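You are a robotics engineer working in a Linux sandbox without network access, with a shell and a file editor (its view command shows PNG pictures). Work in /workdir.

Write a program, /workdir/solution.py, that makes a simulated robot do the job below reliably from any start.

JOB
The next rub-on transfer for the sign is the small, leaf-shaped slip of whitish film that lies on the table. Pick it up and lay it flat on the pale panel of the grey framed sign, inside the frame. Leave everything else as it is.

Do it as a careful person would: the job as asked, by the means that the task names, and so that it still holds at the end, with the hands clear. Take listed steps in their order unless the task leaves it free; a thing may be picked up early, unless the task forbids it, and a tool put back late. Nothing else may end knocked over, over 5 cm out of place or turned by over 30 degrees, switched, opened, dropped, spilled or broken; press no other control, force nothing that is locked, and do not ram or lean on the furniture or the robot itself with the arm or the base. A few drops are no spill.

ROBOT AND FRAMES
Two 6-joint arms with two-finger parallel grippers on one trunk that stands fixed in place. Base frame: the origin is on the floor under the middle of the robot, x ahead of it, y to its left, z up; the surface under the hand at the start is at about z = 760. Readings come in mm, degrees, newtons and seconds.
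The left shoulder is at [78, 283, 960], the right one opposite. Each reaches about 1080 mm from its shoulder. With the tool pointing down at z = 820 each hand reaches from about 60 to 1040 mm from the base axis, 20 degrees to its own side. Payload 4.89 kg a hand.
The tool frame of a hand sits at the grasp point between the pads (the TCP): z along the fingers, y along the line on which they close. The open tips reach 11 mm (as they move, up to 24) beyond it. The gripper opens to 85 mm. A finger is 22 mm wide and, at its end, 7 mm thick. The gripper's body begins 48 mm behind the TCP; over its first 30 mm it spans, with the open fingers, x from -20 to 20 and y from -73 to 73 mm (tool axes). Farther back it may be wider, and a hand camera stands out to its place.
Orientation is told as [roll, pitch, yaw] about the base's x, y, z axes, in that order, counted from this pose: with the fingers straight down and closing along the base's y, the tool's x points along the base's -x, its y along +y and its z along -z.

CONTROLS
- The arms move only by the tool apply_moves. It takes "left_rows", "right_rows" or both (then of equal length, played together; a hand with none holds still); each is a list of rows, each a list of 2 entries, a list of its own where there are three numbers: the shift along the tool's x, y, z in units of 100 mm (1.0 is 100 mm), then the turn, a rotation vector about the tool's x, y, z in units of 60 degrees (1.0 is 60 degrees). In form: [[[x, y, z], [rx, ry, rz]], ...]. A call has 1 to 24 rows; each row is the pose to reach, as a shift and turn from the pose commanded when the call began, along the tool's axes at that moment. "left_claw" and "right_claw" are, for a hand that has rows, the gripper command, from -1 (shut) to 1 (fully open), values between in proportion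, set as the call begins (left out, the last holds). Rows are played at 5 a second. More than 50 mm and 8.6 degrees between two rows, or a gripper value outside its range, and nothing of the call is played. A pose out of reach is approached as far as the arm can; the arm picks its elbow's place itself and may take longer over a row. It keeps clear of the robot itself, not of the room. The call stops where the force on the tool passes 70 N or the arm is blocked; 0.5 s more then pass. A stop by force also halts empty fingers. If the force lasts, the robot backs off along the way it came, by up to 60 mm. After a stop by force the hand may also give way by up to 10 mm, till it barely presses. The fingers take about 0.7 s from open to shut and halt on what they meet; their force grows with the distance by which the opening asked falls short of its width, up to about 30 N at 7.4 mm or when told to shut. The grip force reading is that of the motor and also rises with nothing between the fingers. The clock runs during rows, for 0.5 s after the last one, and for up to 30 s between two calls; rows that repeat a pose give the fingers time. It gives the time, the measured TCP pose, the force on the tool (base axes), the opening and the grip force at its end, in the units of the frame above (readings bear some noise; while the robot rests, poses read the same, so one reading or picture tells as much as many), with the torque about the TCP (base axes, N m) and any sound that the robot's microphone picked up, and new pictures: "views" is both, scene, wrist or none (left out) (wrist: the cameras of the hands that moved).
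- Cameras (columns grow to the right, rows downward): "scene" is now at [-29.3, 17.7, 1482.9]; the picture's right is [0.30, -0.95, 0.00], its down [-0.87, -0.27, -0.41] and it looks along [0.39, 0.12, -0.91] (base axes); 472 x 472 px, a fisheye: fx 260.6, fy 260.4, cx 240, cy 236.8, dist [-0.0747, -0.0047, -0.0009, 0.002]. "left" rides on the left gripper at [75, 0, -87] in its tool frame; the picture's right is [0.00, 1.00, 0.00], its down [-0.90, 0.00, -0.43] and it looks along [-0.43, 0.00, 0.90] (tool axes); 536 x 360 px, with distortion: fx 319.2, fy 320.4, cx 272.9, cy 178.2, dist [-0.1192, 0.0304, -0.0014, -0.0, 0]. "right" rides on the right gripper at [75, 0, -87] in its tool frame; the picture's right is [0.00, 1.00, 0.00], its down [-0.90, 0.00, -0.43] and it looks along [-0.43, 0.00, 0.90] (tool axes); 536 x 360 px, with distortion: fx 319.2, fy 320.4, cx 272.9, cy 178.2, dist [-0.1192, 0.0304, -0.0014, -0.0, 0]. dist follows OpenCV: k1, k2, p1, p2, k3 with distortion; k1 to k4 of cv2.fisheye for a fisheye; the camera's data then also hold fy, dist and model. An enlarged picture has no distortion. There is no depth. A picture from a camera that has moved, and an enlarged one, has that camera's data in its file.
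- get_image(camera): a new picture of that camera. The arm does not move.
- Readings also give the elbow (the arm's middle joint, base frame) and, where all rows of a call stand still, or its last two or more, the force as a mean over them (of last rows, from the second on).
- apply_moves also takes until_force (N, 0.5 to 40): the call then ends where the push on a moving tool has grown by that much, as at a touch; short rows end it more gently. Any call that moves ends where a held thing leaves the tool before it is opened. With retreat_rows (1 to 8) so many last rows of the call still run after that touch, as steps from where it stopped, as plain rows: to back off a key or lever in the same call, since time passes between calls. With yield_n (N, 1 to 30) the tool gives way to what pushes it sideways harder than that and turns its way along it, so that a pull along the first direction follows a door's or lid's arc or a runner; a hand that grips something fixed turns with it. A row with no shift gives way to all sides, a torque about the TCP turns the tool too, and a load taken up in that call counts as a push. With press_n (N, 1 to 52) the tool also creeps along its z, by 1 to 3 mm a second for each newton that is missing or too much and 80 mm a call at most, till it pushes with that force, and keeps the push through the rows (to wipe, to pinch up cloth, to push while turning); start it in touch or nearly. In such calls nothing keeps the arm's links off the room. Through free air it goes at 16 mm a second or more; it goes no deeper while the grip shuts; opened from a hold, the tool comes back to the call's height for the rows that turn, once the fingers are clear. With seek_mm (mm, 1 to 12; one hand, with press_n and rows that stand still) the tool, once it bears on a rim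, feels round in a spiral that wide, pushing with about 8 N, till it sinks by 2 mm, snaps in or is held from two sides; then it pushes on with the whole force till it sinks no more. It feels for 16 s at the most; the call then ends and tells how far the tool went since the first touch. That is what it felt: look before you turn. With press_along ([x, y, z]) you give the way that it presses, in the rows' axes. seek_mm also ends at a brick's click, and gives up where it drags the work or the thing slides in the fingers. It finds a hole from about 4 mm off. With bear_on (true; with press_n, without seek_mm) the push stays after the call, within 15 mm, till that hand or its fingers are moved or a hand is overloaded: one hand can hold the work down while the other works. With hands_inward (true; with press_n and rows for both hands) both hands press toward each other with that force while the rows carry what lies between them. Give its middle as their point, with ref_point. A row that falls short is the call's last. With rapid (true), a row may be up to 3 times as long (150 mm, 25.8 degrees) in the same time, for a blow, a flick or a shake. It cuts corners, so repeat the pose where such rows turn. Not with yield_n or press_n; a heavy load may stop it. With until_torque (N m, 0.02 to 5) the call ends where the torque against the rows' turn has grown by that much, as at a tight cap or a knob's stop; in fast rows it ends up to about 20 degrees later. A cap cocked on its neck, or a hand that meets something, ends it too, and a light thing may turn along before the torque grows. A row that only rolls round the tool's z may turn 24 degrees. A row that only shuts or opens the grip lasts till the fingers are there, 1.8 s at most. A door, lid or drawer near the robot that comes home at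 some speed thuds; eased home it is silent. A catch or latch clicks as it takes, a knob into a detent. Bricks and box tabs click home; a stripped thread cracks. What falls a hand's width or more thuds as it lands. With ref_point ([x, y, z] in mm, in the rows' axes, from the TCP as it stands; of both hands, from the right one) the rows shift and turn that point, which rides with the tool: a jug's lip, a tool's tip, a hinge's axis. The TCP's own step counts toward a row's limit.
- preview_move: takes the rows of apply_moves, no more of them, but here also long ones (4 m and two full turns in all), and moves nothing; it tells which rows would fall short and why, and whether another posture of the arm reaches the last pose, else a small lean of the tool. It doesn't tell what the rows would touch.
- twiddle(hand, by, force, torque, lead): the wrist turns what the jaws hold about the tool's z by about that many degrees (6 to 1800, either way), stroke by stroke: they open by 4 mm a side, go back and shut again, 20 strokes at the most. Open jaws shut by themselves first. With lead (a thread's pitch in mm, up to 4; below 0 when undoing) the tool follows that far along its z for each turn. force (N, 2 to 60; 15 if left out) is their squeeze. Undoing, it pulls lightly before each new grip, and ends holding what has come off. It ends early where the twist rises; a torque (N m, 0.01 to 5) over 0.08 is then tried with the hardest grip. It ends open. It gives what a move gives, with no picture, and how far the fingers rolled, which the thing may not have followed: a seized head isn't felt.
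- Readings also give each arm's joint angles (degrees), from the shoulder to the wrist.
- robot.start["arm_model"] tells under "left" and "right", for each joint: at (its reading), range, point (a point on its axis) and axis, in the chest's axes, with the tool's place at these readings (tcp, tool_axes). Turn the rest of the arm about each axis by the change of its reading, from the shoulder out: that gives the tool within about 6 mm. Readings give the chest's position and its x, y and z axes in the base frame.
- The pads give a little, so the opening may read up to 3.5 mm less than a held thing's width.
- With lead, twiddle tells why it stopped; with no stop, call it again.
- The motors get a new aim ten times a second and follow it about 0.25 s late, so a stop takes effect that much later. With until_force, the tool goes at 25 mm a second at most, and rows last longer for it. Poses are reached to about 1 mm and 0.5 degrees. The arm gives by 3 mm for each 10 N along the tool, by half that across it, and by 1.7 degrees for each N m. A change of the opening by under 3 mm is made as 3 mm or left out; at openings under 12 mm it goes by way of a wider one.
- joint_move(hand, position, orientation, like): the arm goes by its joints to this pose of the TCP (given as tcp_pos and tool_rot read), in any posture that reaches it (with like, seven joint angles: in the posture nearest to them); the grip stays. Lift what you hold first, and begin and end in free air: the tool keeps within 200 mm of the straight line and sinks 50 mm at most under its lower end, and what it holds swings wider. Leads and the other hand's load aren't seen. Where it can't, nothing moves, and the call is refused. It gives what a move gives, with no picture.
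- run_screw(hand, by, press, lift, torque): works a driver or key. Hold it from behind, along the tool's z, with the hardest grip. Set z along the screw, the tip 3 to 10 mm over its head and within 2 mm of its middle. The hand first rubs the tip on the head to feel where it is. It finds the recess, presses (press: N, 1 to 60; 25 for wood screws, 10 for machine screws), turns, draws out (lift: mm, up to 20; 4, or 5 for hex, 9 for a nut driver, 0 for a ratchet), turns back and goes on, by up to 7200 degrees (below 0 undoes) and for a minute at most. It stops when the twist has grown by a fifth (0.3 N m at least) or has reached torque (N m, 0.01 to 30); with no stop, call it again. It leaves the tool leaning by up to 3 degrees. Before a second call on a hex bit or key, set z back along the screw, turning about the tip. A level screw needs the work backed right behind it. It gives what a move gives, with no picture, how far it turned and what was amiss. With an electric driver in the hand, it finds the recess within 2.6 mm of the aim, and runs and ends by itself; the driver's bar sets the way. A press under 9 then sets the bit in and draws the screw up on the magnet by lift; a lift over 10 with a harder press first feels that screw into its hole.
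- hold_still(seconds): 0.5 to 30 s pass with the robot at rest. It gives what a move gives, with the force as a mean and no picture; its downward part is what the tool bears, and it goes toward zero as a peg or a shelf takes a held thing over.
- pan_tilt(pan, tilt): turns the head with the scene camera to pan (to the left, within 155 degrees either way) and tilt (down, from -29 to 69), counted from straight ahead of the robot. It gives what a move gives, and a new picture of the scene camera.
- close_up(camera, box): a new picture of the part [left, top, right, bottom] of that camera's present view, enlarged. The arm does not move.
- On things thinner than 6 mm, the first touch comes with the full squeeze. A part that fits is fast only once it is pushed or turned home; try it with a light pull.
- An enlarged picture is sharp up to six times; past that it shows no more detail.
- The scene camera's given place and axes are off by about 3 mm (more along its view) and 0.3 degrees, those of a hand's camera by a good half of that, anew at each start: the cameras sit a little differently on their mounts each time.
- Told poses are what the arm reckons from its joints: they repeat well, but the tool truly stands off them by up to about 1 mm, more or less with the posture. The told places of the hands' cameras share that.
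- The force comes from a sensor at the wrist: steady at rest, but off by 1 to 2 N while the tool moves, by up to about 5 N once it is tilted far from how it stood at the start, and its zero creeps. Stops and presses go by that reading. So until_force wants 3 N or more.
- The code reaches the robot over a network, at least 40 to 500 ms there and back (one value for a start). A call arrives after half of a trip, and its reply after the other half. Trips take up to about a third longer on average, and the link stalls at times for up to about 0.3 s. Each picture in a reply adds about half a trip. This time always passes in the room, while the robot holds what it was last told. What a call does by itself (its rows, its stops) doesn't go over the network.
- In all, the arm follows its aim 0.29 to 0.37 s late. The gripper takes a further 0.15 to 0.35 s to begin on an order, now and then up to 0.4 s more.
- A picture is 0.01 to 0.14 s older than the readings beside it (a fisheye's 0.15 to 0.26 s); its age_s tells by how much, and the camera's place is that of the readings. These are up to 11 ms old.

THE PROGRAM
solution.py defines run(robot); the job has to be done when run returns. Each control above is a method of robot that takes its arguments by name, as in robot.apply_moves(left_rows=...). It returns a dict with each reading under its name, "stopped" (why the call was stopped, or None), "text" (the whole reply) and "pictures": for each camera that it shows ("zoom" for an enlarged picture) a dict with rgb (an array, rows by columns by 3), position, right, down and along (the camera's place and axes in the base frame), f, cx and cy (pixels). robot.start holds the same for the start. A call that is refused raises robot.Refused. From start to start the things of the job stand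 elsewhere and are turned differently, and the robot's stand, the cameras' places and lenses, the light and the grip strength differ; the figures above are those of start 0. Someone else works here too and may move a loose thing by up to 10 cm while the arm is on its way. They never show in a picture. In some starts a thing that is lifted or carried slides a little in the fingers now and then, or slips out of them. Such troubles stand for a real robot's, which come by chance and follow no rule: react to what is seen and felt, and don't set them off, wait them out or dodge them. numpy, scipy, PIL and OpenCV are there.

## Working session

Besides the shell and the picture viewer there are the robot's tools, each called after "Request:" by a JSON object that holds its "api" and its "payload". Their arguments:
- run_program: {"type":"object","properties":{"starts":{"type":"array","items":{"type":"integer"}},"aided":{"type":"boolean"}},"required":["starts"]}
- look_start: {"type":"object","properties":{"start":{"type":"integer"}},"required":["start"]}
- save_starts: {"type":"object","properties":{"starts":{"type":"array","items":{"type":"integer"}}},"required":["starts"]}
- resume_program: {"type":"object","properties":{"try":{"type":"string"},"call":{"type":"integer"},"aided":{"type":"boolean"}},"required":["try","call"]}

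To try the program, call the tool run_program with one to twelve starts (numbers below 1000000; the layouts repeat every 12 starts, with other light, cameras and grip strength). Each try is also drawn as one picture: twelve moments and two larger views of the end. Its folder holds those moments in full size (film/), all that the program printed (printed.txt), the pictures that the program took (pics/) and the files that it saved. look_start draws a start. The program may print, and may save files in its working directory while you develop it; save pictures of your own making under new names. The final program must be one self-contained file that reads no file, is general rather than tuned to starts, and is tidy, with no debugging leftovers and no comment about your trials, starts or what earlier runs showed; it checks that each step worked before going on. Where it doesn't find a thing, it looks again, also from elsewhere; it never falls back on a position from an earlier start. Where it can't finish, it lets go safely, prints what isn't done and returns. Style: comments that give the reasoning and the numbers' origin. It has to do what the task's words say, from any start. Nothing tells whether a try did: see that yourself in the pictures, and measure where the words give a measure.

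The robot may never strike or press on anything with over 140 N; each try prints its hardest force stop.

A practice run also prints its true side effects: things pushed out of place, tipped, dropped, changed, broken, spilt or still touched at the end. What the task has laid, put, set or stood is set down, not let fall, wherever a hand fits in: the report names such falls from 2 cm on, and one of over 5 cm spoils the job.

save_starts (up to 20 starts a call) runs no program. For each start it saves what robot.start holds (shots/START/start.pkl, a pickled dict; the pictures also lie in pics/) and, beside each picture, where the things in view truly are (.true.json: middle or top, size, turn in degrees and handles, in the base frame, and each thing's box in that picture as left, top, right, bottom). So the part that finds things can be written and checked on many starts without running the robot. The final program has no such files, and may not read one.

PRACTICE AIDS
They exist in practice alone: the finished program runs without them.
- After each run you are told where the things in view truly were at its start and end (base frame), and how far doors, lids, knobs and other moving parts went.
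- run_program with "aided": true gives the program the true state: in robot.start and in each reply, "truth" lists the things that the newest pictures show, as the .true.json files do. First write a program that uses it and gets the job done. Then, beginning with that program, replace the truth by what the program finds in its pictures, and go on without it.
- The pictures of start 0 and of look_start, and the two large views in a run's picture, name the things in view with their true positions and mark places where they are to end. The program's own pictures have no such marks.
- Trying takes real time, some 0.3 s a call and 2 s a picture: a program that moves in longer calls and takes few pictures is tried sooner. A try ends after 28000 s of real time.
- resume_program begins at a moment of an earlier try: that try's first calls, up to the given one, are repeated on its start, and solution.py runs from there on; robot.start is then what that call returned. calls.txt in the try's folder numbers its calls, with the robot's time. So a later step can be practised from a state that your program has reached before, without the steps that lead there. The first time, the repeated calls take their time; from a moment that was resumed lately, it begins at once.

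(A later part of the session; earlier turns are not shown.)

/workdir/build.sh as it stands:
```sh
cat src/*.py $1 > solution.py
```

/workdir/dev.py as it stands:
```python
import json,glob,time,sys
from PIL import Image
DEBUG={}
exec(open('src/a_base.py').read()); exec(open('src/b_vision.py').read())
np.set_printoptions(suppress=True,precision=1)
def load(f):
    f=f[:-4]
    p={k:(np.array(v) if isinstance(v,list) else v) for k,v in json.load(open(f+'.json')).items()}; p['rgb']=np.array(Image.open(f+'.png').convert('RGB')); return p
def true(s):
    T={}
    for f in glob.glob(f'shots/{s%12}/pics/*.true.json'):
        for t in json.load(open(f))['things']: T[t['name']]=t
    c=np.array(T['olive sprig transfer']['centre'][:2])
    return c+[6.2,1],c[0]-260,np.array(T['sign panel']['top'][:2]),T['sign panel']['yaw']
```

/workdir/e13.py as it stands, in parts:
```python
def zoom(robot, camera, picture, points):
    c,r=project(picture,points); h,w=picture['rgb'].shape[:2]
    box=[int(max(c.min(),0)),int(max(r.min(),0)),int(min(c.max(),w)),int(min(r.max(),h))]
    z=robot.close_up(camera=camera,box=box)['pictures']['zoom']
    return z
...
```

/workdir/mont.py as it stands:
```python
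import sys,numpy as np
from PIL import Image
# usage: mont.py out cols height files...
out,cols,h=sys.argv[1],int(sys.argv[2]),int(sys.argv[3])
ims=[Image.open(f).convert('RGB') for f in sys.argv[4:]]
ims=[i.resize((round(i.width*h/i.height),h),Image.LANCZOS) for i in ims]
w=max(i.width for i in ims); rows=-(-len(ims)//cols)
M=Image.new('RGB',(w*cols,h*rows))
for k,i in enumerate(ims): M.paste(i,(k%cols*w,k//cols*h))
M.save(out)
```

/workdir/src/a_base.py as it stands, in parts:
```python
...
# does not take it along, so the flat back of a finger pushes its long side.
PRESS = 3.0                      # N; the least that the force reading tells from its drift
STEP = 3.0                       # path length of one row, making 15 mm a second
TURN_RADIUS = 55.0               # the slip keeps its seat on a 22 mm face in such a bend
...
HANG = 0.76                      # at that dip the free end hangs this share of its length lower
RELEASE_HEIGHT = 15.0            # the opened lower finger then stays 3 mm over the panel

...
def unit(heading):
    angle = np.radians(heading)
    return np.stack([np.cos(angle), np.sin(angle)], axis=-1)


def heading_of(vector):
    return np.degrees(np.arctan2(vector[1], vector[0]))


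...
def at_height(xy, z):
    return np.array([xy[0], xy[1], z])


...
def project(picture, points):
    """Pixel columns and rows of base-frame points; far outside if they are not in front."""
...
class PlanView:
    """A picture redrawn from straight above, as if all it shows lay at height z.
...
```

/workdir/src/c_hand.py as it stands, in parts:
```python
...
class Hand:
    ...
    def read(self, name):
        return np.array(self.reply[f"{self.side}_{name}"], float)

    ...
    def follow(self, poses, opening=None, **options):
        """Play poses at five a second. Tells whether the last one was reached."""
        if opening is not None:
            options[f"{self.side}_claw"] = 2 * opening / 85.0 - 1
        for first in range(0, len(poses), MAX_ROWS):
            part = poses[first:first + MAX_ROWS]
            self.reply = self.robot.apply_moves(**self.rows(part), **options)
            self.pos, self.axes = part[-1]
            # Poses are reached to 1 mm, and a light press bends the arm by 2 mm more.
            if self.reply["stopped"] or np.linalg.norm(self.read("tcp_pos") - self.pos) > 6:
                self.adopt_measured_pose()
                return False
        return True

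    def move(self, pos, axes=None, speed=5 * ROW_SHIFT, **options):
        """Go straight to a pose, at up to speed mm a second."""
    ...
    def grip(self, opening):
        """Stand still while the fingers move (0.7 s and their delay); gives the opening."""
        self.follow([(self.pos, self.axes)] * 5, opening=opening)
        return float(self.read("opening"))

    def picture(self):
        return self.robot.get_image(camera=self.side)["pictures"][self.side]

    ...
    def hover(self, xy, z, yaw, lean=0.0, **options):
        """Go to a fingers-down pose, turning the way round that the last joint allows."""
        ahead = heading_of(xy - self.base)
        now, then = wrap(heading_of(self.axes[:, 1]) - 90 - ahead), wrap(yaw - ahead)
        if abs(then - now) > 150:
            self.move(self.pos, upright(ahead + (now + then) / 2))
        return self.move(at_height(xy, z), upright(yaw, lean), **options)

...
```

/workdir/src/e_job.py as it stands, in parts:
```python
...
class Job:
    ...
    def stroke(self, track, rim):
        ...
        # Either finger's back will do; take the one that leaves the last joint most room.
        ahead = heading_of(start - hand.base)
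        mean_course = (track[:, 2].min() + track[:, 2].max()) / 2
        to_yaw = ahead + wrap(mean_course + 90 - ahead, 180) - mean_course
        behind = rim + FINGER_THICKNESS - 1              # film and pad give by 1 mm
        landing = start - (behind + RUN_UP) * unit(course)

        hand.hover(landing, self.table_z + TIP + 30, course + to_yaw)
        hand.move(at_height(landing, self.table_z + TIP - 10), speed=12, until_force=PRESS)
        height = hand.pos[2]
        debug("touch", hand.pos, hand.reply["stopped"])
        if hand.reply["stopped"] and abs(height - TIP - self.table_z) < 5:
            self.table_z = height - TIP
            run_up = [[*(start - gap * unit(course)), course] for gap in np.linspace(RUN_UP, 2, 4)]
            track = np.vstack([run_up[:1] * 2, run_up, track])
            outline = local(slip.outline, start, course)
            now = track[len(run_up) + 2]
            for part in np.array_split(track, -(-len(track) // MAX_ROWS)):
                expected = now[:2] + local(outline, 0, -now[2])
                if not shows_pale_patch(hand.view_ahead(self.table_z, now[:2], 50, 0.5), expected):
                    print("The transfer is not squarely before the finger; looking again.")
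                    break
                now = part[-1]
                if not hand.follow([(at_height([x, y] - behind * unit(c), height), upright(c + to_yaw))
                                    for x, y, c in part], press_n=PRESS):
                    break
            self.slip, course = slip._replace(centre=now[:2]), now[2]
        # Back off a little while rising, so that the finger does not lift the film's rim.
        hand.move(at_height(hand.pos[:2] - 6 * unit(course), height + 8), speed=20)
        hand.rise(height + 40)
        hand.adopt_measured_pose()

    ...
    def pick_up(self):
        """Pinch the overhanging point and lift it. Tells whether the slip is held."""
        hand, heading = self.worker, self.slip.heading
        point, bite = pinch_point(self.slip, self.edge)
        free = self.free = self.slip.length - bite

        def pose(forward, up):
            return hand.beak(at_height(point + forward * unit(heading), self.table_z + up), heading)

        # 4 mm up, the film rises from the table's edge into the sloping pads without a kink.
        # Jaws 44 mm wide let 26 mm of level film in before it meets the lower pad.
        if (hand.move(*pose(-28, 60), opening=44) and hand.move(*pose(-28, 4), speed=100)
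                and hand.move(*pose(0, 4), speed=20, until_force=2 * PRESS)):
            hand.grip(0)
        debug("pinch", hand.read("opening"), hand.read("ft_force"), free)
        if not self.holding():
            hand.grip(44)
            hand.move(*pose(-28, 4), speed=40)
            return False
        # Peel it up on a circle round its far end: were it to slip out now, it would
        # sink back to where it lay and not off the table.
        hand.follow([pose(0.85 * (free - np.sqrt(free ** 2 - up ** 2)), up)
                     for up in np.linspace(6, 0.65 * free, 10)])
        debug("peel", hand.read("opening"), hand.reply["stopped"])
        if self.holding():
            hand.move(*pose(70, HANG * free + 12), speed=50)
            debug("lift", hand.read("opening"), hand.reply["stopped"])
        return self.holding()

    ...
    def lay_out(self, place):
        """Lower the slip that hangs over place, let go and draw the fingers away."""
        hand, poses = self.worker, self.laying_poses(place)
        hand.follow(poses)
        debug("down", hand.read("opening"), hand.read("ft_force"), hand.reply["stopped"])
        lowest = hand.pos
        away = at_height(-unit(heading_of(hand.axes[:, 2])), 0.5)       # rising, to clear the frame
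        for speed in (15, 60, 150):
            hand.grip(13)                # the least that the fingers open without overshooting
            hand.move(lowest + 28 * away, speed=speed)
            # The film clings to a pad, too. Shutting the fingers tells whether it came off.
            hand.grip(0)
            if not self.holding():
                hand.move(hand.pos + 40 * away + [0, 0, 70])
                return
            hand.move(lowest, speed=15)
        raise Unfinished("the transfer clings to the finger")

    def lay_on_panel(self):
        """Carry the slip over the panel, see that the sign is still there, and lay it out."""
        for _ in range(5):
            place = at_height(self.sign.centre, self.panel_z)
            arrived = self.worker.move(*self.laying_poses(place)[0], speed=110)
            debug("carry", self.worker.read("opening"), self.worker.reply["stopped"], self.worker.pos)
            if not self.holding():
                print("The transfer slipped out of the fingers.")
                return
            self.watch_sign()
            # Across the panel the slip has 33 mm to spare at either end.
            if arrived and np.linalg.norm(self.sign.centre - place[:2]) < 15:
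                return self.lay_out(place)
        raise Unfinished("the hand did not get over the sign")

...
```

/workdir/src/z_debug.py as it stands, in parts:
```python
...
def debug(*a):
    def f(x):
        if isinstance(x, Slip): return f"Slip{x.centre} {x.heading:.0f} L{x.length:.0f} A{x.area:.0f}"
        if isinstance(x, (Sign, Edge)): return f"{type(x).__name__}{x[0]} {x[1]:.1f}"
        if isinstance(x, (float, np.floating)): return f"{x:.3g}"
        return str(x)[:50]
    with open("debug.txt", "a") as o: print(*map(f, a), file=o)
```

View /workdir/pics/m.png

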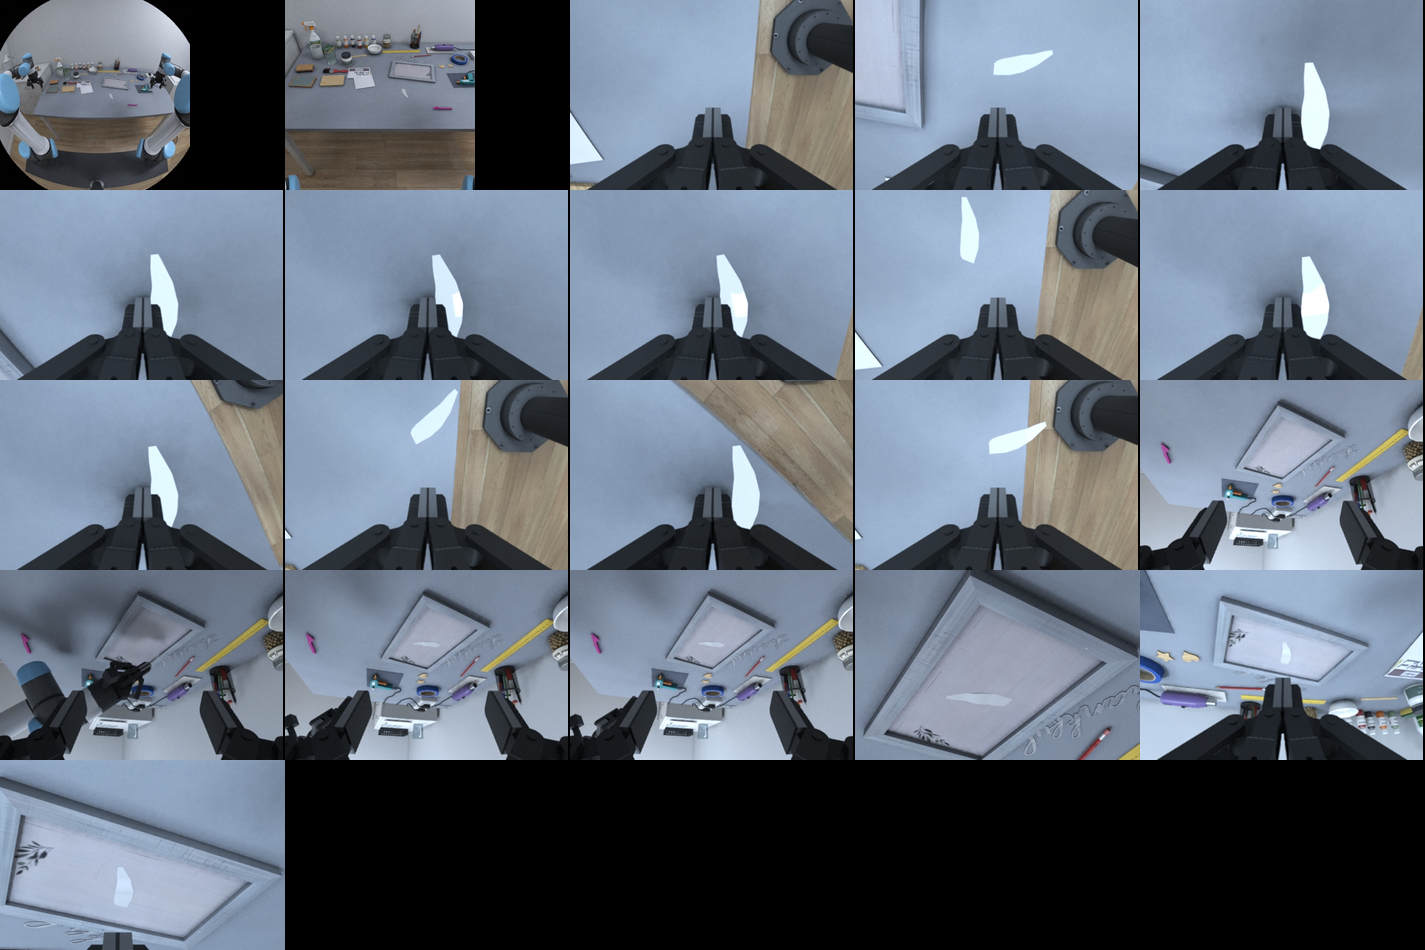

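```bash
cd /workdir && cat > t4.py <<'E'
from dev import *
ims=[]
for d in sys.argv[1:]:
    s=int(d.split('start')[1]); c,e,g,yaw=true(s)
    col=[]
    for f in sorted(glob.glob(d+'/pics/*zoom.png'))[-2:]:
        v=PlanView(load(f),767,g,55,0.4).rgb[60:-60]
        lo,hi=np.percentile(v,[1,99.9]); col.append(np.clip((v-lo)/(hi-lo)*255,0,255).astype(np.uint8))
    ims.append(np.vstack(col))
while len(ims)%4: ims.append(ims[0]*0)
Image.fromarray(np.vstack([np.hstack(ims[i:i+4]) for i in range(0,len(ims),4)])).save('pics/m.png')
E
python t4.py runs/027_start{901232,1020,35678,7122}; sed -n 10,40p runs/027_start901232/calls.txt | tr '\n' ';'
```

```text
10 19.7 s apply_moves;11 19.8 s get_image;12 25.1 s apply_moves;13 25.2 s get_image;14 30.5 s apply_moves;15 30.6 s get_image;16 35.9 s apply_moves;17 36.0 s get_image;18 41.1 s apply_moves;19 42.4 s apply_moves;20 43.2 s apply_moves;21 44.1 s apply_moves;22 46.6 s apply_moves;23 46.7 s get_image;24 48.3 s apply_moves;25 51.8 s apply_moves;26 51.9 s get_image;27 57.0 s apply_moves;28 57.1 s get_image;29 62.2 s apply_moves;30 63.5 s apply_moves;31 64.3 s apply_moves;32 65.2 s apply_moves;33 67.9 s apply_moves;34 68.0 s get_image;35 70.4 s apply_moves;36 73.9 s apply_moves;37 74.0 s get_image;38 78.3 s apply_moves;39 79.6 s apply_moves;40 80.5 s apply_moves;
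```

View /workdir/pics/m.png

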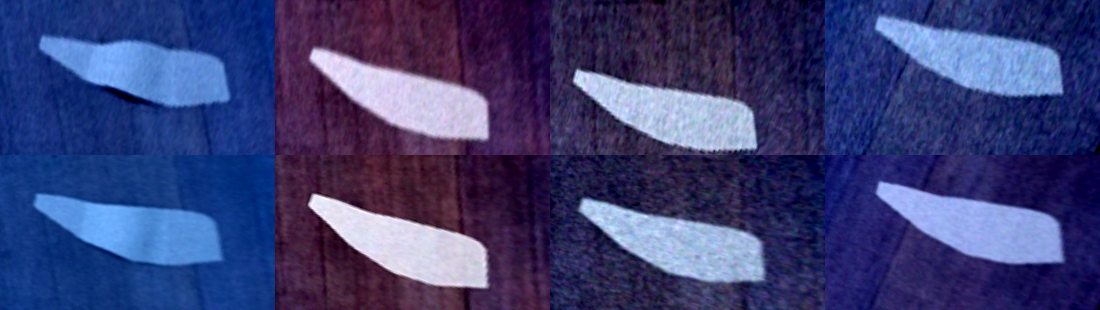

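```bash
cd /workdir && sed -n 50,60p runs/027_start901232/calls.txt | tr '\n' ';'
cat > x3.py <<'E'

def run(robot):
    robot.start.setdefault("arm_model",{"left":{"point":[[60,420,0]]},"right":{"point":[[60,-420,0]]}})
    j=Job(robot); j.free=62; h=j.worker; w=j.watcher
    c=np.array([964,-225.]); u=unit(heading_of(c-h.base))
    w.hover(c+[-80,260],760+80,-78,lean=50)
    p=w.picture()
    def shot(): 
        col,row=project(p,at_height(c-10*u,778)); robot.close_up(camera="left",box=[int(col-55),int(row-25),int(col+55),int(row+25)])
    shot(); h.grip(13); shot()
    h.move(h.pos+28*at_height(-u,SLOPE),speed=15); shot()
    print(h.grip(0)); shot()
SLOPE=0.5
E
bash build.sh x3.py
```

```text
50 102.0 s apply_moves;51 104.0 s apply_moves;52 109.3 s apply_moves;53 109.4 s get_image;54 114.9 s apply_moves;55 117.2 s apply_moves;56 120.1 s apply_moves;57 122.4 s apply_moves;58 123.8 s apply_moves;59 126.9 s apply_moves;60 126.9 s get_image;
```

Request:
{"api": "resume_program", "payload": {"try": "027_start901232", "call": 54}}

```text
start 901232: the program ran to its end; ended at 125 s after 9 calls; force stops 0; side effects: none; picture: runs/028_start901232/film.png
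truly, at the start (base frame, mm): olive sprig transfer middle [750.0, -150.0, 760.0], its own corners [[750.0, -137.0, 760.0], [714.0, -166.0, 760.0], [783.0, -152.0, 760.0], [788.0, -133.0, 760.0]], 100% lying open; sign panel top [964.0, -223.0, 767.0], turned -100.0 degrees; burnisher middle [625.0, -353.0, 765.0], turned -90.0 degrees; bare wood plaque middle [860.0, 320.0, 766.0], turned -87.0 degrees; white backing board middle [883.0, 118.0, 761.0], turned -77.0 degrees; glue gun switch middle [835.0, -590.0, 792.0], slid to 0.0 (shut 0.0, open 8.0); hot glue gun middle [870.0, -555.0, 775.0], turned -90.0 degrees; silicone glue mat middle [875.0, -570.0, 761.0], turned -88.0 degrees; printout middle [951.0, 154.0, 763.0], its own corners [[891.0, 229.0, 763.0], [894.0, 77.0, 763.0], [1010.0, 79.0, 763.0], [1007.0, 231.0, 761.0]], 100% lying open; loaded glue stick middle [835.0, -623.0, 776.0], slid to 0.0 (shut 0.0, open 50.0); framed sign middle [964.0, -223.0, 767.0], turned -100.0 degrees; paint brush middle [965.0, 320.0, 767.0], turned 88.0 degrees; old wood plaque middle [850.0, 515.0, 766.0], turned -94.0 degrees; wooden heart middle [1022.0, -451.0, 762.0], turned -70.0 degrees; lid middle [1060.0, 250.0, 839.0], turned -100.0 degrees; wooden star middle [1037.0, -516.0, 762.0], turned -98.0 degrees
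truly, at the end (base frame, mm): olive sprig transfer middle [960.0, -225.0, 767.0], its own corners [[961.0, -212.0, 767.0], [924.0, -239.0, 767.0], [993.0, -229.0, 767.0], [999.0, -211.0, 767.0]], 100% lying open; sign panel top [964.0, -223.0, 767.0], turned -100.0 degrees; framed sign middle [964.0, -223.0, 767.0], turned -100.0 degrees; white backing board middle [883.0, 118.0, 761.0], turned -77.0 degrees; printout middle [951.0, 154.0, 763.0], its own corners [[891.0, 229.0, 763.0], [894.0, 77.0, 763.0], [1010.0, 79.0, 763.0], [1007.0, 231.0, 761.0]], 100% lying open; metal word middle [1108.0, -229.0, 761.0], turned -114.0 degrees; pencil middle [1165.0, -320.0, 764.0], turned -82.0 degrees; bare wood plaque middle [860.0, 320.0, 766.0], turned -87.0 degrees; burnisher middle [625.0, -353.0, 765.0], turned -90.0 degrees; wooden star middle [1037.0, -516.0, 762.0], turned -98.0 degrees; glue gun trigger middle [870.0, -558.0, 775.0], slid to -0.0 (shut 0.0, open 12.0); silicone glue mat middle [875.0, -570.0, 761.0], turned -88.0 degrees; hot glue gun middle [870.0, -555.0, 775.0], turned -90.0 degrees; small bowl middle [1220.0, 50.0, 783.0], turned -90.0 degrees; ruler middle [1235.0, -170.0, 761.0], turned -88.0 degrees; brush rinsing jar middle [1080.0, 370.0, 812.0], turned -90.0 degrees
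truly, parts that move: glue gun switch slides from 0 (shut) to 8 (open) mm: 0 at the start, 0 to 0 on the way, 0 at the end; loaded glue stick slides from 0 (shut) to 50 (open) mm: 0 at the start, 0 to 0 on the way, 0 at the end; glue gun trigger slides from 0 (shut) to 12 (open) mm: -0 at the start, -0 to -0 on the way, -0 at the end
0.0
```

```bash
cd /workdir && python3 mont.py pics/m.png 2 220 $(ls runs/028_*/pics/*zoom.png)
```

```text
(no output)
```

View /workdir/pics/m.png

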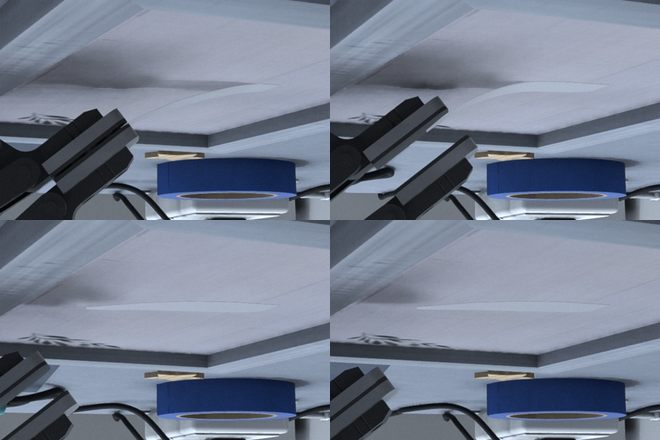

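```bash
cd /workdir && python - <<'E'
p='src/e_job.py'; s=open(p).read()
s=s.replace("""        away = at_height(-unit(heading_of(hand.axes[:, 2])), 0.5)       # rising, to clear the frame
        for speed in (15, 60, 150):
            hand.grip(13)                # the least that the fingers open without overshooting
            hand.move(lowest + 28 * away, speed=speed)
""","""        away = -unit(heading_of(hand.axes[:, 2]))
        for speed in (12, 60, 150):
            hand.grip(13)                # the least that the fingers open without overshooting
            # Level at first: a point that springs down from higher up can trap a hump.
            hand.move(lowest + at_height(18 * away, 0), speed=speed)
            hand.move(lowest + at_height(30 * away, 8), speed=2 * speed)
""")
s=s.replace("hand.move(hand.pos + 40 * away + [0, 0, 70])","hand.move(lowest + at_height(70 * away, 100))")
s=s.replace("""            # Across the panel the slip has 33 mm to spare at either end.
            if arrived and np.linalg.norm(self.sign.centre - place[:2]) < 15:
                return self.lay_out(place)
""","""            if arrived and np.linalg.norm(self.sign.centre - place[:2]) < 10:
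                self.lay_out(at_height(self.sign.centre, self.panel_z))
                return
""")
s=s.replace("""press_n=PRESS):
                    break
""","""press_n=PRESS):
                    break
                debug("part", hand.read("tcp_pos") - hand.pos, hand.read("ft_force"), hand.read("tool_rot"))
""")
open(p,'w').write(s)
p='src/a_base.py'; s=open(p).read()
s=s.replace("RELEASE_HEIGHT = 15.0            # the opened lower finger then stays 3 mm over the panel","RELEASE_HEIGHT = 13.5            # the opened lower finger then stays 3 mm over the panel")
open(p,'w').write(s)
E
bash build.sh
```

```text
(no output)
```

Request:
{"api": "run_program", "payload": {"starts": [901232,12]}}

```text
start 901232: the program ran to its end; ended at 176 s after 99 calls; force stops 0; side effects: none; picture: runs/029_start901232/film.png
truly, at the start (base frame, mm): olive sprig transfer middle [750.0, -150.0, 760.0], its own corners [[750.0, -137.0, 760.0], [714.0, -166.0, 760.0], [783.0, -152.0, 760.0], [788.0, -133.0, 760.0]], 100% lying open; sign panel top [964.0, -223.0, 767.0], turned -100.0 degrees; burnisher middle [625.0, -353.0, 765.0], turned -90.0 degrees; bare wood plaque middle [860.0, 320.0, 766.0], turned -87.0 degrees; white backing board middle [883.0, 118.0, 761.0], turned -77.0 degrees; glue gun switch middle [835.0, -590.0, 792.0], slid to 0.0 (shut 0.0, open 8.0); hot glue gun middle [870.0, -555.0, 775.0], turned -90.0 degrees; silicone glue mat middle [875.0, -570.0, 761.0], turned -88.0 degrees; printout middle [951.0, 154.0, 763.0], its own corners [[891.0, 229.0, 763.0], [894.0, 77.0, 763.0], [1010.0, 79.0, 763.0], [1007.0, 231.0, 761.0]], 100% lying open; loaded glue stick middle [835.0, -623.0, 776.0], slid to 0.0 (shut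 0.0, open 50.0); framed sign middle [964.0, -223.0, 767.0], turned -100.0 degrees; paint brush middle [965.0, 320.0, 767.0], turned 88.0 degrees; old wood plaque middle [850.0, 515.0, 766.0], turned -94.0 degrees; wooden heart middle [1022.0, -451.0, 762.0], turned -70.0 degrees; lid middle [1060.0, 250.0, 839.0], turned -100.0 degrees; wooden star middle [1037.0, -516.0, 762.0], turned -98.0 degrees
truly, at the end (base frame, mm): olive sprig transfer middle [959.0, -225.0, 767.0], its own corners [[960.0, -211.0, 767.0], [923.0, -238.0, 767.0], [992.0, -229.0, 767.0], [998.0, -211.0, 767.0]], 100% lying open; sign panel top [964.0, -223.0, 767.0], turned -100.0 degrees; burnisher middle [625.0, -353.0, 765.0], turned -90.0 degrees; framed sign middle [964.0, -223.0, 767.0], turned -100.0 degrees; white backing board middle [883.0, 118.0, 761.0], turned -77.0 degrees; printout middle [951.0, 154.0, 763.0], its own corners [[891.0, 229.0, 763.0], [894.0, 77.0, 763.0], [1010.0, 79.0, 763.0], [1007.0, 231.0, 761.0]], 100% lying open; lid middle [1060.0, 250.0, 839.0], turned -100.0 degrees; glue gun trigger middle [870.0, -558.0, 775.0], slid to -0.0 (shut 0.0, open 12.0); chalk paint pot middle [1060.0, 250.0, 801.0], turned -100.0 degrees; wooden heart middle [1022.0, -451.0, 762.0], turned -70.0 degrees; hot glue gun middle [870.0, -555.0, 775.0], turned -90.0 degrees; bare wood plaque middle [860.0, 320.0, 766.0], turned -87.0 degrees; silicone glue mat middle [875.0, -570.0, 761.0], turned -88.0 degrees; paint brush middle [965.0, 320.0, 767.0], turned 88.0 degrees; metal word middle [1108.0, -229.0, 761.0], turned -114.0 degrees; wooden star middle [1037.0, -516.0, 762.0], turned -98.0 degrees
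truly, parts that move: glue gun switch slides from 0 (shut) to 8 (open) mm: 0 at the start, 0 to 0 on the way, 0 at the end; loaded glue stick slides from 0 (shut) to 50 (open) mm: 0 at the start, 0 to 0 on the way, 0 at the end; glue gun trigger slides from 0 (shut) to 12 (open) mm: -0 at the start, -0 to -0 on the way, -0 at the end
The transfer is not squarely before the finger; looking again.
The transfer is not squarely before the finger; looking again.
The transfer is not squarely before the finger; looking again.
The transfer lies flat on the panel, inside the frame.

start 12: the program ran to its end; ended at 108 s after 55 calls; force stops 0; side effects: none; picture: runs/029_start12/film.png
truly, at the start (base frame, mm): olive sprig transfer middle [800.0, -100.0, 760.0], its own corners [[800.0, -87.0, 760.0], [764.0, -116.0, 760.0], [833.0, -102.0, 760.0], [838.0, -83.0, 760.0]], 100% lying open; sign panel top [1019.0, -75.0, 767.0], turned -94.0 degrees; burnisher middle [675.0, -303.0, 765.0], turned -90.0 degrees
truly, at the end (base frame, mm): olive sprig transfer middle [1014.0, -75.0, 767.0], its own corners [[1013.0, -61.0, 767.0], [980.0, -93.0, 767.0], [1047.0, -74.0, 767.0], [1051.0, -56.0, 767.0]], 100% lying open; sign panel top [1019.0, -75.0, 767.0], turned -94.0 degrees; framed sign middle [1019.0, -75.0, 767.0], turned -94.0 degrees; white backing board middle [933.0, 168.0, 761.0], turned -77.0 degrees; printout middle [1001.0, 204.0, 763.0], its own corners [[941.0, 279.0, 763.0], [944.0, 127.0, 763.0], [1060.0, 129.0, 763.0], [1057.0, 281.0, 761.0]], 100% lying open; lid middle [1110.0, 300.0, 839.0], turned -100.0 degrees; burnisher middle [675.0, -303.0, 765.0], turned -90.0 degrees; bare wood plaque middle [910.0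, 370.0, 766.0], turned -87.0 degrees; chalk paint pot middle [1110.0, 300.0, 801.0], turned -100.0 degrees; paint brush middle [1015.0, 370.0, 767.0], turned 88.0 degrees; metal word middle [1158.0, -179.0, 761.0], turned -114.0 degrees; brush rinsing jar middle [1130.0, 420.0, 812.0], turned -90.0 degrees; wooden heart middle [1072.0, -401.0, 762.0], turned -70.0 degrees; craft stick middle [1215.0, 235.0, 761.0], turned -78.0 degrees; glue gun trigger middle [920.0, -508.0, 775.0], slid to -0.0 (shut 0.0, open 12.0); hot glue gun middle [920.0, -505.0, 775.0], turned -90.0 degrees
truly, parts that move: glue gun switch slides from 0 (shut) to 8 (open) mm: 0 at the start, 0 to 0 on the way, 0 at the end; loaded glue stick slides from 0 (shut) to 50 (open) mm: 0 at the start, 0 to 0 on the way, 0 at the end; glue gun trigger slides from 0 (shut) to 12 (open) mm: -0 at the start, -0 to -0 on the way, -0 at the end
The transfer is not squarely before the finger; looking again.
The transfer lies flat on the panel, inside the frame.
```

```bash
cd /workdir && for d in runs/029_*; do echo $d; grep -E "^(slip|stroke|touch|part|down|apart)" $d/debug.txt | cut -c1-75; done
```

```text
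runs/029_start12
slip Slip[806.1 -96.8] 16 L79 A1341 Edge[541.9   2.5] -0.3 30.9 bite -241
stroke [806.1 -96.8 100.5] [580.9 -13.  143.1] 85 10.1
touch [ 810.5 -119.9  783.4] stopped in row 15 (right hand): the force on t
part [ 1.4 -0.6 -0.2] [ 3.4 -3.4  2.1] [-0.4  0.2 60.5]
part [ 2.1  0.1 -0.1] [ 6.2 -0.5  3.3] [-0.3  0.1 79.6]
part [ 2.5  0.3 -0.3] [ 6.  -0.9  3.8] [-0.3  0.1 79.6]
slip Slip[647.6 -32.7] 88 L79 A1354 Edge[541.9   2.5] -0.3 36.5 bite -3.16e
stroke [647.6 -32.7 170.6] [557.   23.  107.2] 39 9.96
touch [671.2 -36.4 783.3] stopped in row 15 (right hand): the force on the 
part [ 1.1 -0.3  0.1] [ 4.3 -1.   2.4] [-0.6 -0.2 71.5]
part [ 0.5 -1.5  0. ] [ 2.4 -4.1  4.1] [-0.1 -0.4 17.1]
slip Slip[557.6  21.4] 25 L79 A1333 Edge[541.8  16.8] -0.2 26.1 bite 14.9
down 1.2 [1.  3.3 0.7] None
apart 1.09
runs/029_start901232
slip Slip[ 755.8 -149.7] 16 L79 A1358 Edge[492.2 -52.2] 0.0 28.9 bite -239
stroke [ 755.8 -149.7  101. ] [532.6 -68.5 144.8] 84 10.2
touch [ 760.2 -172.8  784. ] stopped in row 15 (right hand): the force on t
part [ 1.5 -0.7  0. ] [ 3.  -3.4  3.2] [-0.1 -0.2 61. ]
part [ 0.7  0.1 -0.1] [ 1.5 -0.4  3.7] [-0.2  0.  80. ]
slip Slip[ 719.8 -111.6] 79 L79 A1347 Edge[492.2 -52.2] 0.0 34.5 bite -1.23
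stroke [ 719.8 -111.6  163.6] [530.6 -69.6 142.8] 66 10
touch [ 743.  -118.1  784. ] stopped in row 15 (right hand): the force on t
part [ 0.3 -0.1  0.8] [ 2.2 -0.7  3.6] [-0.2  0.1 80. ]
slip Slip[ 691.4 -106.4] 87 L79 A1343 Edge[492.2 -52.2] 0.0 33 bite -4.25e+
stroke [ 691.4 -106.4  171.1] [531.5 -70.2 143.7] 56 9.93
touch [ 714.4 -110.2  784. ] stopped in row 15 (right hand): the force on t
part [ 1.5 -0.   0.3] [ 4.5 -0.9  3.9] [-0.3 -0.1 80.2]
part [1.3 0.2 0. ] [1.8 0.2 4.1] [-0.2  0.  80.2]
slip Slip[640.2 -97.2] 87 L78 A1329 Edge[492.2 -52.2] 0.0 31.6 bite -3.31e+
stroke [640.2 -97.2 170.8] [530.8 -69.4 143. ] 39 9.89
touch [ 663.4 -100.9  783.9] stopped in row 15 (right hand): the force on t
part [1.6 0.2 0.2] [ 5.1 -0.9  3.1] [ 0.1  0.  79.9]
part [ 0.7  0.9 -0.1] [ 1.7 -0.9  3.1] [ 0.   0.  52.7]
slip Slip[584.9 -87.3] 87 L79 A1325 Edge[492.2 -52.2] 0.0 25.1 bite -1.9e+0
stroke [584.9 -87.3 170.5] [506.7 -18.5 106. ] 37 9.8
touch [608.8 -91.1 783.7] stopped in row 15 (right hand): the force on the 
part [ 0.7 -0.8  0.2] [ 4.1 -3.   3.4] [-0.2 -0.2 54.7]
part [-0.   0.4  0.1] [ 0.  -0.4  0.6] [ 0.   0.  15.8]
slip Slip[531.2 -53.6] 57 L79 A1346 Edge[492.7 -62.1] 0.1 24.6 bite -52.9
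stroke [531.2 -53.6 139.9] [507.  -16.6 105.6] 16 9.9
touch [549.4 -69.8 784. ] stopped in row 15 (right hand): the force on the 
part [ 0.3 -0.8 -0.2] [ 0.8 -3.8  4.1] [-0.4 -0.1 15.3]
slip Slip[507.7 -19.5] 22 L79 A1343 Edge[491.5 -24. ] 0.1 23.1 bite 15.9
down 1.2 [ 0.8 -0.4 -0.9] None
apart 0.906
```

```bash
cd /workdir && python - <<'E'
p='src/a_base.py'; s=open(p).read()
s=s.replace("""PRESS = 3.0                      # N; the least that the force reading tells from its drift
""","""TOUCH = 3.0                      # N; the least that the force reading tells from its drift
PRESS = 6.0                      # N; keeps the fingertips on the table despite that drift
""")
open(p,'w').write(s)
p='src/e_job.py'; s=open(p).read()
s=s.replace("until_force=PRESS","until_force=TOUCH").replace("until_force=2 * PRESS","until_force=2 * TOUCH")
open(p,'w').write(s)
p='src/c_hand.py'; s=open(p).read()
s=s.replace("a light press bends the arm by 2 mm more","the drag of sliding bends the arm by 5 mm").replace("- self.pos) > 6:","- self.pos) > 8:")
open(p,'w').write(s)
E
bash build.sh
```

```text
(no output)
```

Request:
{"api": "run_program", "payload": {"starts": [901232,12]}}

```text
start 901232: the program ran to its end; ended at 104 s after 55 calls; force stops 0; side effects: none; picture: runs/030_start901232/film.png
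truly, at the start (base frame, mm): olive sprig transfer middle [750.0, -150.0, 760.0], its own corners [[750.0, -137.0, 760.0], [714.0, -166.0, 760.0], [783.0, -152.0, 760.0], [788.0, -133.0, 760.0]], 100% lying open; sign panel top [964.0, -223.0, 767.0], turned -100.0 degrees; burnisher middle [625.0, -353.0, 765.0], turned -90.0 degrees; bare wood plaque middle [860.0, 320.0, 766.0], turned -87.0 degrees; white backing board middle [883.0, 118.0, 761.0], turned -77.0 degrees; glue gun switch middle [835.0, -590.0, 792.0], slid to 0.0 (shut 0.0, open 8.0); hot glue gun middle [870.0, -555.0, 775.0], turned -90.0 degrees; silicone glue mat middle [875.0, -570.0, 761.0], turned -88.0 degrees; printout middle [951.0, 154.0, 763.0], its own corners [[891.0, 229.0, 763.0], [894.0, 77.0, 763.0], [1010.0, 79.0, 763.0], [1007.0, 231.0, 761.0]], 100% lying open; loaded glue stick middle [835.0, -623.0, 776.0], slid to 0.0 (shut 0.0, open 50.0); framed sign middle [964.0, -223.0, 767.0], turned -100.0 degrees; paint brush middle [965.0, 320.0, 767.0], turned 88.0 degrees; old wood plaque middle [850.0, 515.0, 766.0], turned -94.0 degrees; wooden heart middle [1022.0, -451.0, 762.0], turned -70.0 degrees; lid middle [1060.0, 250.0, 839.0], turned -100.0 degrees; wooden star middle [1037.0, -516.0, 762.0], turned -98.0 degrees
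truly, at the end (base frame, mm): olive sprig transfer middle [961.0, -227.0, 767.0], its own corners [[961.0, -213.0, 767.0], [925.0, -240.0, 767.0], [994.0, -230.0, 767.0], [1000.0, -212.0, 767.0]], 100% lying open; sign panel top [964.0, -223.0, 767.0], turned -100.0 degrees; burnisher middle [625.0, -353.0, 765.0], turned -90.0 degrees; framed sign middle [964.0, -223.0, 767.0], turned -100.0 degrees; white backing board middle [883.0, 118.0, 761.0], turned -77.0 degrees; printout middle [951.0, 154.0, 763.0], its own corners [[891.0, 229.0, 763.0], [894.0, 77.0, 763.0], [1010.0, 79.0, 763.0], [1007.0, 231.0, 761.0]], 100% lying open; lid middle [1060.0, 250.0, 839.0], turned -100.0 degrees; glue gun trigger middle [870.0, -558.0, 775.0], slid to -0.0 (shut 0.0, open 12.0); chalk paint pot middle [1060.0, 250.0, 801.0], turned -100.0 degrees; wooden heart middle [1022.0, -451.0, 762.0], turned -70.0 degrees; hot glue gun middle [870.0, -555.0, 775.0], turned -90.0 degrees; bare wood plaque middle [860.0, 320.0, 766.0], turned -87.0 degrees; silicone glue mat middle [875.0, -570.0, 761.0], turned -88.0 degrees; paint brush middle [965.0, 320.0, 767.0], turned 88.0 degrees; metal word middle [1107.0, -229.0, 761.0], turned -114.0 degrees; wooden star middle [1037.0, -516.0, 762.0], turned -98.0 degrees
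truly, parts that move: glue gun switch slides from 0 (shut) to 8 (open) mm: 0 at the start, 0 to 0 on the way, 0 at the end; loaded glue stick slides from 0 (shut) to 50 (open) mm: 0 at the start, 0 to 0 on the way, 0 at the end; glue gun trigger slides from 0 (shut) to 12 (open) mm: -0 at the start, -0 to -0 on the way, -0 at the end
The transfer is not squarely before the finger; looking again.
The transfer lies flat on the panel, inside the frame.

start 12: the program ran to its end; ended at 116 s after 64 calls; force stops 0; side effects: none; picture: runs/030_start12/film.png
truly, at the start (base frame, mm): olive sprig transfer middle [800.0, -100.0, 760.0], its own corners [[800.0, -87.0, 760.0], [764.0, -116.0, 760.0], [833.0, -102.0, 760.0], [838.0, -83.0, 760.0]], 100% lying open; sign panel top [1019.0, -75.0, 767.0], turned -94.0 degrees; burnisher middle [675.0, -303.0, 765.0], turned -90.0 degrees
truly, at the end (base frame, mm): olive sprig transfer middle [1013.0, -78.0, 767.0], its own corners [[1012.0, -64.0, 767.0], [980.0, -96.0, 767.0], [1046.0, -78.0, 767.0], [1050.0, -59.0, 767.0]], 100% lying open; sign panel top [1019.0, -75.0, 767.0], turned -94.0 degrees; white backing board middle [933.0, 168.0, 761.0], turned -77.0 degrees; framed sign middle [1019.0, -75.0, 767.0], turned -94.0 degrees; printout middle [1001.0, 204.0, 763.0], its own corners [[941.0, 279.0, 763.0], [944.0, 127.0, 763.0], [1060.0, 129.0, 763.0], [1057.0, 281.0, 761.0]], 100% lying open; lid middle [1110.0, 300.0, 839.0], turned -100.0 degrees; burnisher middle [675.0, -303.0, 765.0], turned -90.0 degrees; bare wood plaque middle [910.0, 370.0, 766.0], turned -87.0 degrees; chalk paint pot middle [1110.0, 300.0, 801.0], turned -100.0 degrees; paint brush middle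 [1015.0, 370.0, 767.0], turned 88.0 degrees; brush rinsing jar middle [1130.0, 420.0, 812.0], turned -90.0 degrees; metal word middle [1158.0, -179.0, 761.0], turned -114.0 degrees; wooden heart middle [1072.0, -401.0, 762.0], turned -70.0 degrees; craft stick middle [1215.0, 235.0, 761.0], turned -78.0 degrees; glue gun trigger middle [920.0, -508.0, 775.0], slid to -0.0 (shut 0.0, open 12.0); hot glue gun middle [920.0, -505.0, 775.0], turned -90.0 degrees
truly, parts that move: glue gun switch slides from 0 (shut) to 8 (open) mm: 0 at the start, 0 to 0 on the way, 0 at the end; loaded glue stick slides from 0 (shut) to 50 (open) mm: 0 at the start, 0 to 0 on the way, 0 at the end; glue gun trigger slides from 0 (shut) to 12 (open) mm: -0 at the start, -0 to -0 on the way, -0 at the end
The transfer is not squarely before the finger; looking again.
The transfer lies flat on the panel, inside the frame.
```

```bash
cd /workdir && for d in runs/030_*; do echo $d; grep -E "^(slip|stroke|part|down|apart)" $d/debug.txt | cut -c1-80; done
```

```text
runs/030_start12
slip Slip[806.3 -97.2] 16 L79 A1349 Edge[542.1   2.4] -0.1 30.2 bite -240
stroke [806.3 -97.2 100.5] [581.  -13.8 143.2] 85 10.2
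part [ 3.3 -1.9 -0.2] [ 6.2 -4.8  5.8] [-0.4 -0.1 60.4]
part [ 3.2 -0.4  0. ] [ 7.2 -1.2  5.9] [-0.8 -0.2 79.8]
slip Slip[717.1 -46.4] 87 L79 A1348 Edge[542.1   2.4] -0.1 35.3 bite -4.21e+03
stroke [717.1 -46.4 170.2] [581.1 -13.8 143.3] 48 9.96
part [ 2.2 -0.1 -0.1] [ 6.  -1.7  5.4] [-0.5  0.  79.8]
part [ 2.3 -0.1 -0.2] [ 5.7 -0.4  5. ] [-0.6  0.  79.8]
part [ 2.  -0.  -0.2] [ 4.9 -3.5  6. ] [-0.6  0.2 53.1]
slip Slip[585.  -15.1] 63 L79 A1343 Edge[542.4 -20.6] -0.0 30.3 bite -84.3
stroke [585.  -15.1 144.5] [557.3  22.9 107.3] 17 9.75
part [ 1.6 -2.3  0. ] [ 3.3 -5.6  5.4] [-0.2 -0.3 17.3]
slip Slip[558.4  20.7] 26 L79 A1337 Edge[542.   16.5] -0.2 26.3 bite 13.8
down 1.2 [0.8 3.8 0.7] None
apart 1.13
runs/030_start901232
slip Slip[ 756.4 -150. ] 16 L79 A1353 Edge[492.2 -52.2] 0.0 28.8 bite -240
stroke [ 756.4 -150.   100.7] [530.8 -67.1 143. ] 85 10.2
part [ 2.3 -1.8 -0.2] [ 5.  -3.3  5.7] [-0.6  0.1 60.1]
part [ 3.4 -0.5  0. ] [ 6.5 -1.6  6.5] [-0.6  0.3 79.8]
part [ 3.7 -0.6 -0.1] [ 6.4 -1.6  6.5] [-0.6  0.3 79.7]
slip Slip[597.5 -90. ] 89 L79 A1351 Edge[492.2 -52.2] 0.0 33.4 bite -6.82e+03
stroke [597.5 -90.  171.8] [506.7 -13.2 106.1] 42 9.75
part [ 1.6 -0.6  0. ] [ 3.6 -4.2  5.7] [-0.6 -0.1 54.8]
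part [ 1.2 -1.6 -0.1] [ 1.8 -6.1  6.7] [-0.3 -0.2 15.9]
slip Slip[509.1 -16.1] 23 L79 A1338 Edge[491.2 -19.8] 0.0 23.9 bite 13.7
down 1.2 [ 0.3 -0.7 -0.8] None
apart 1.13
```

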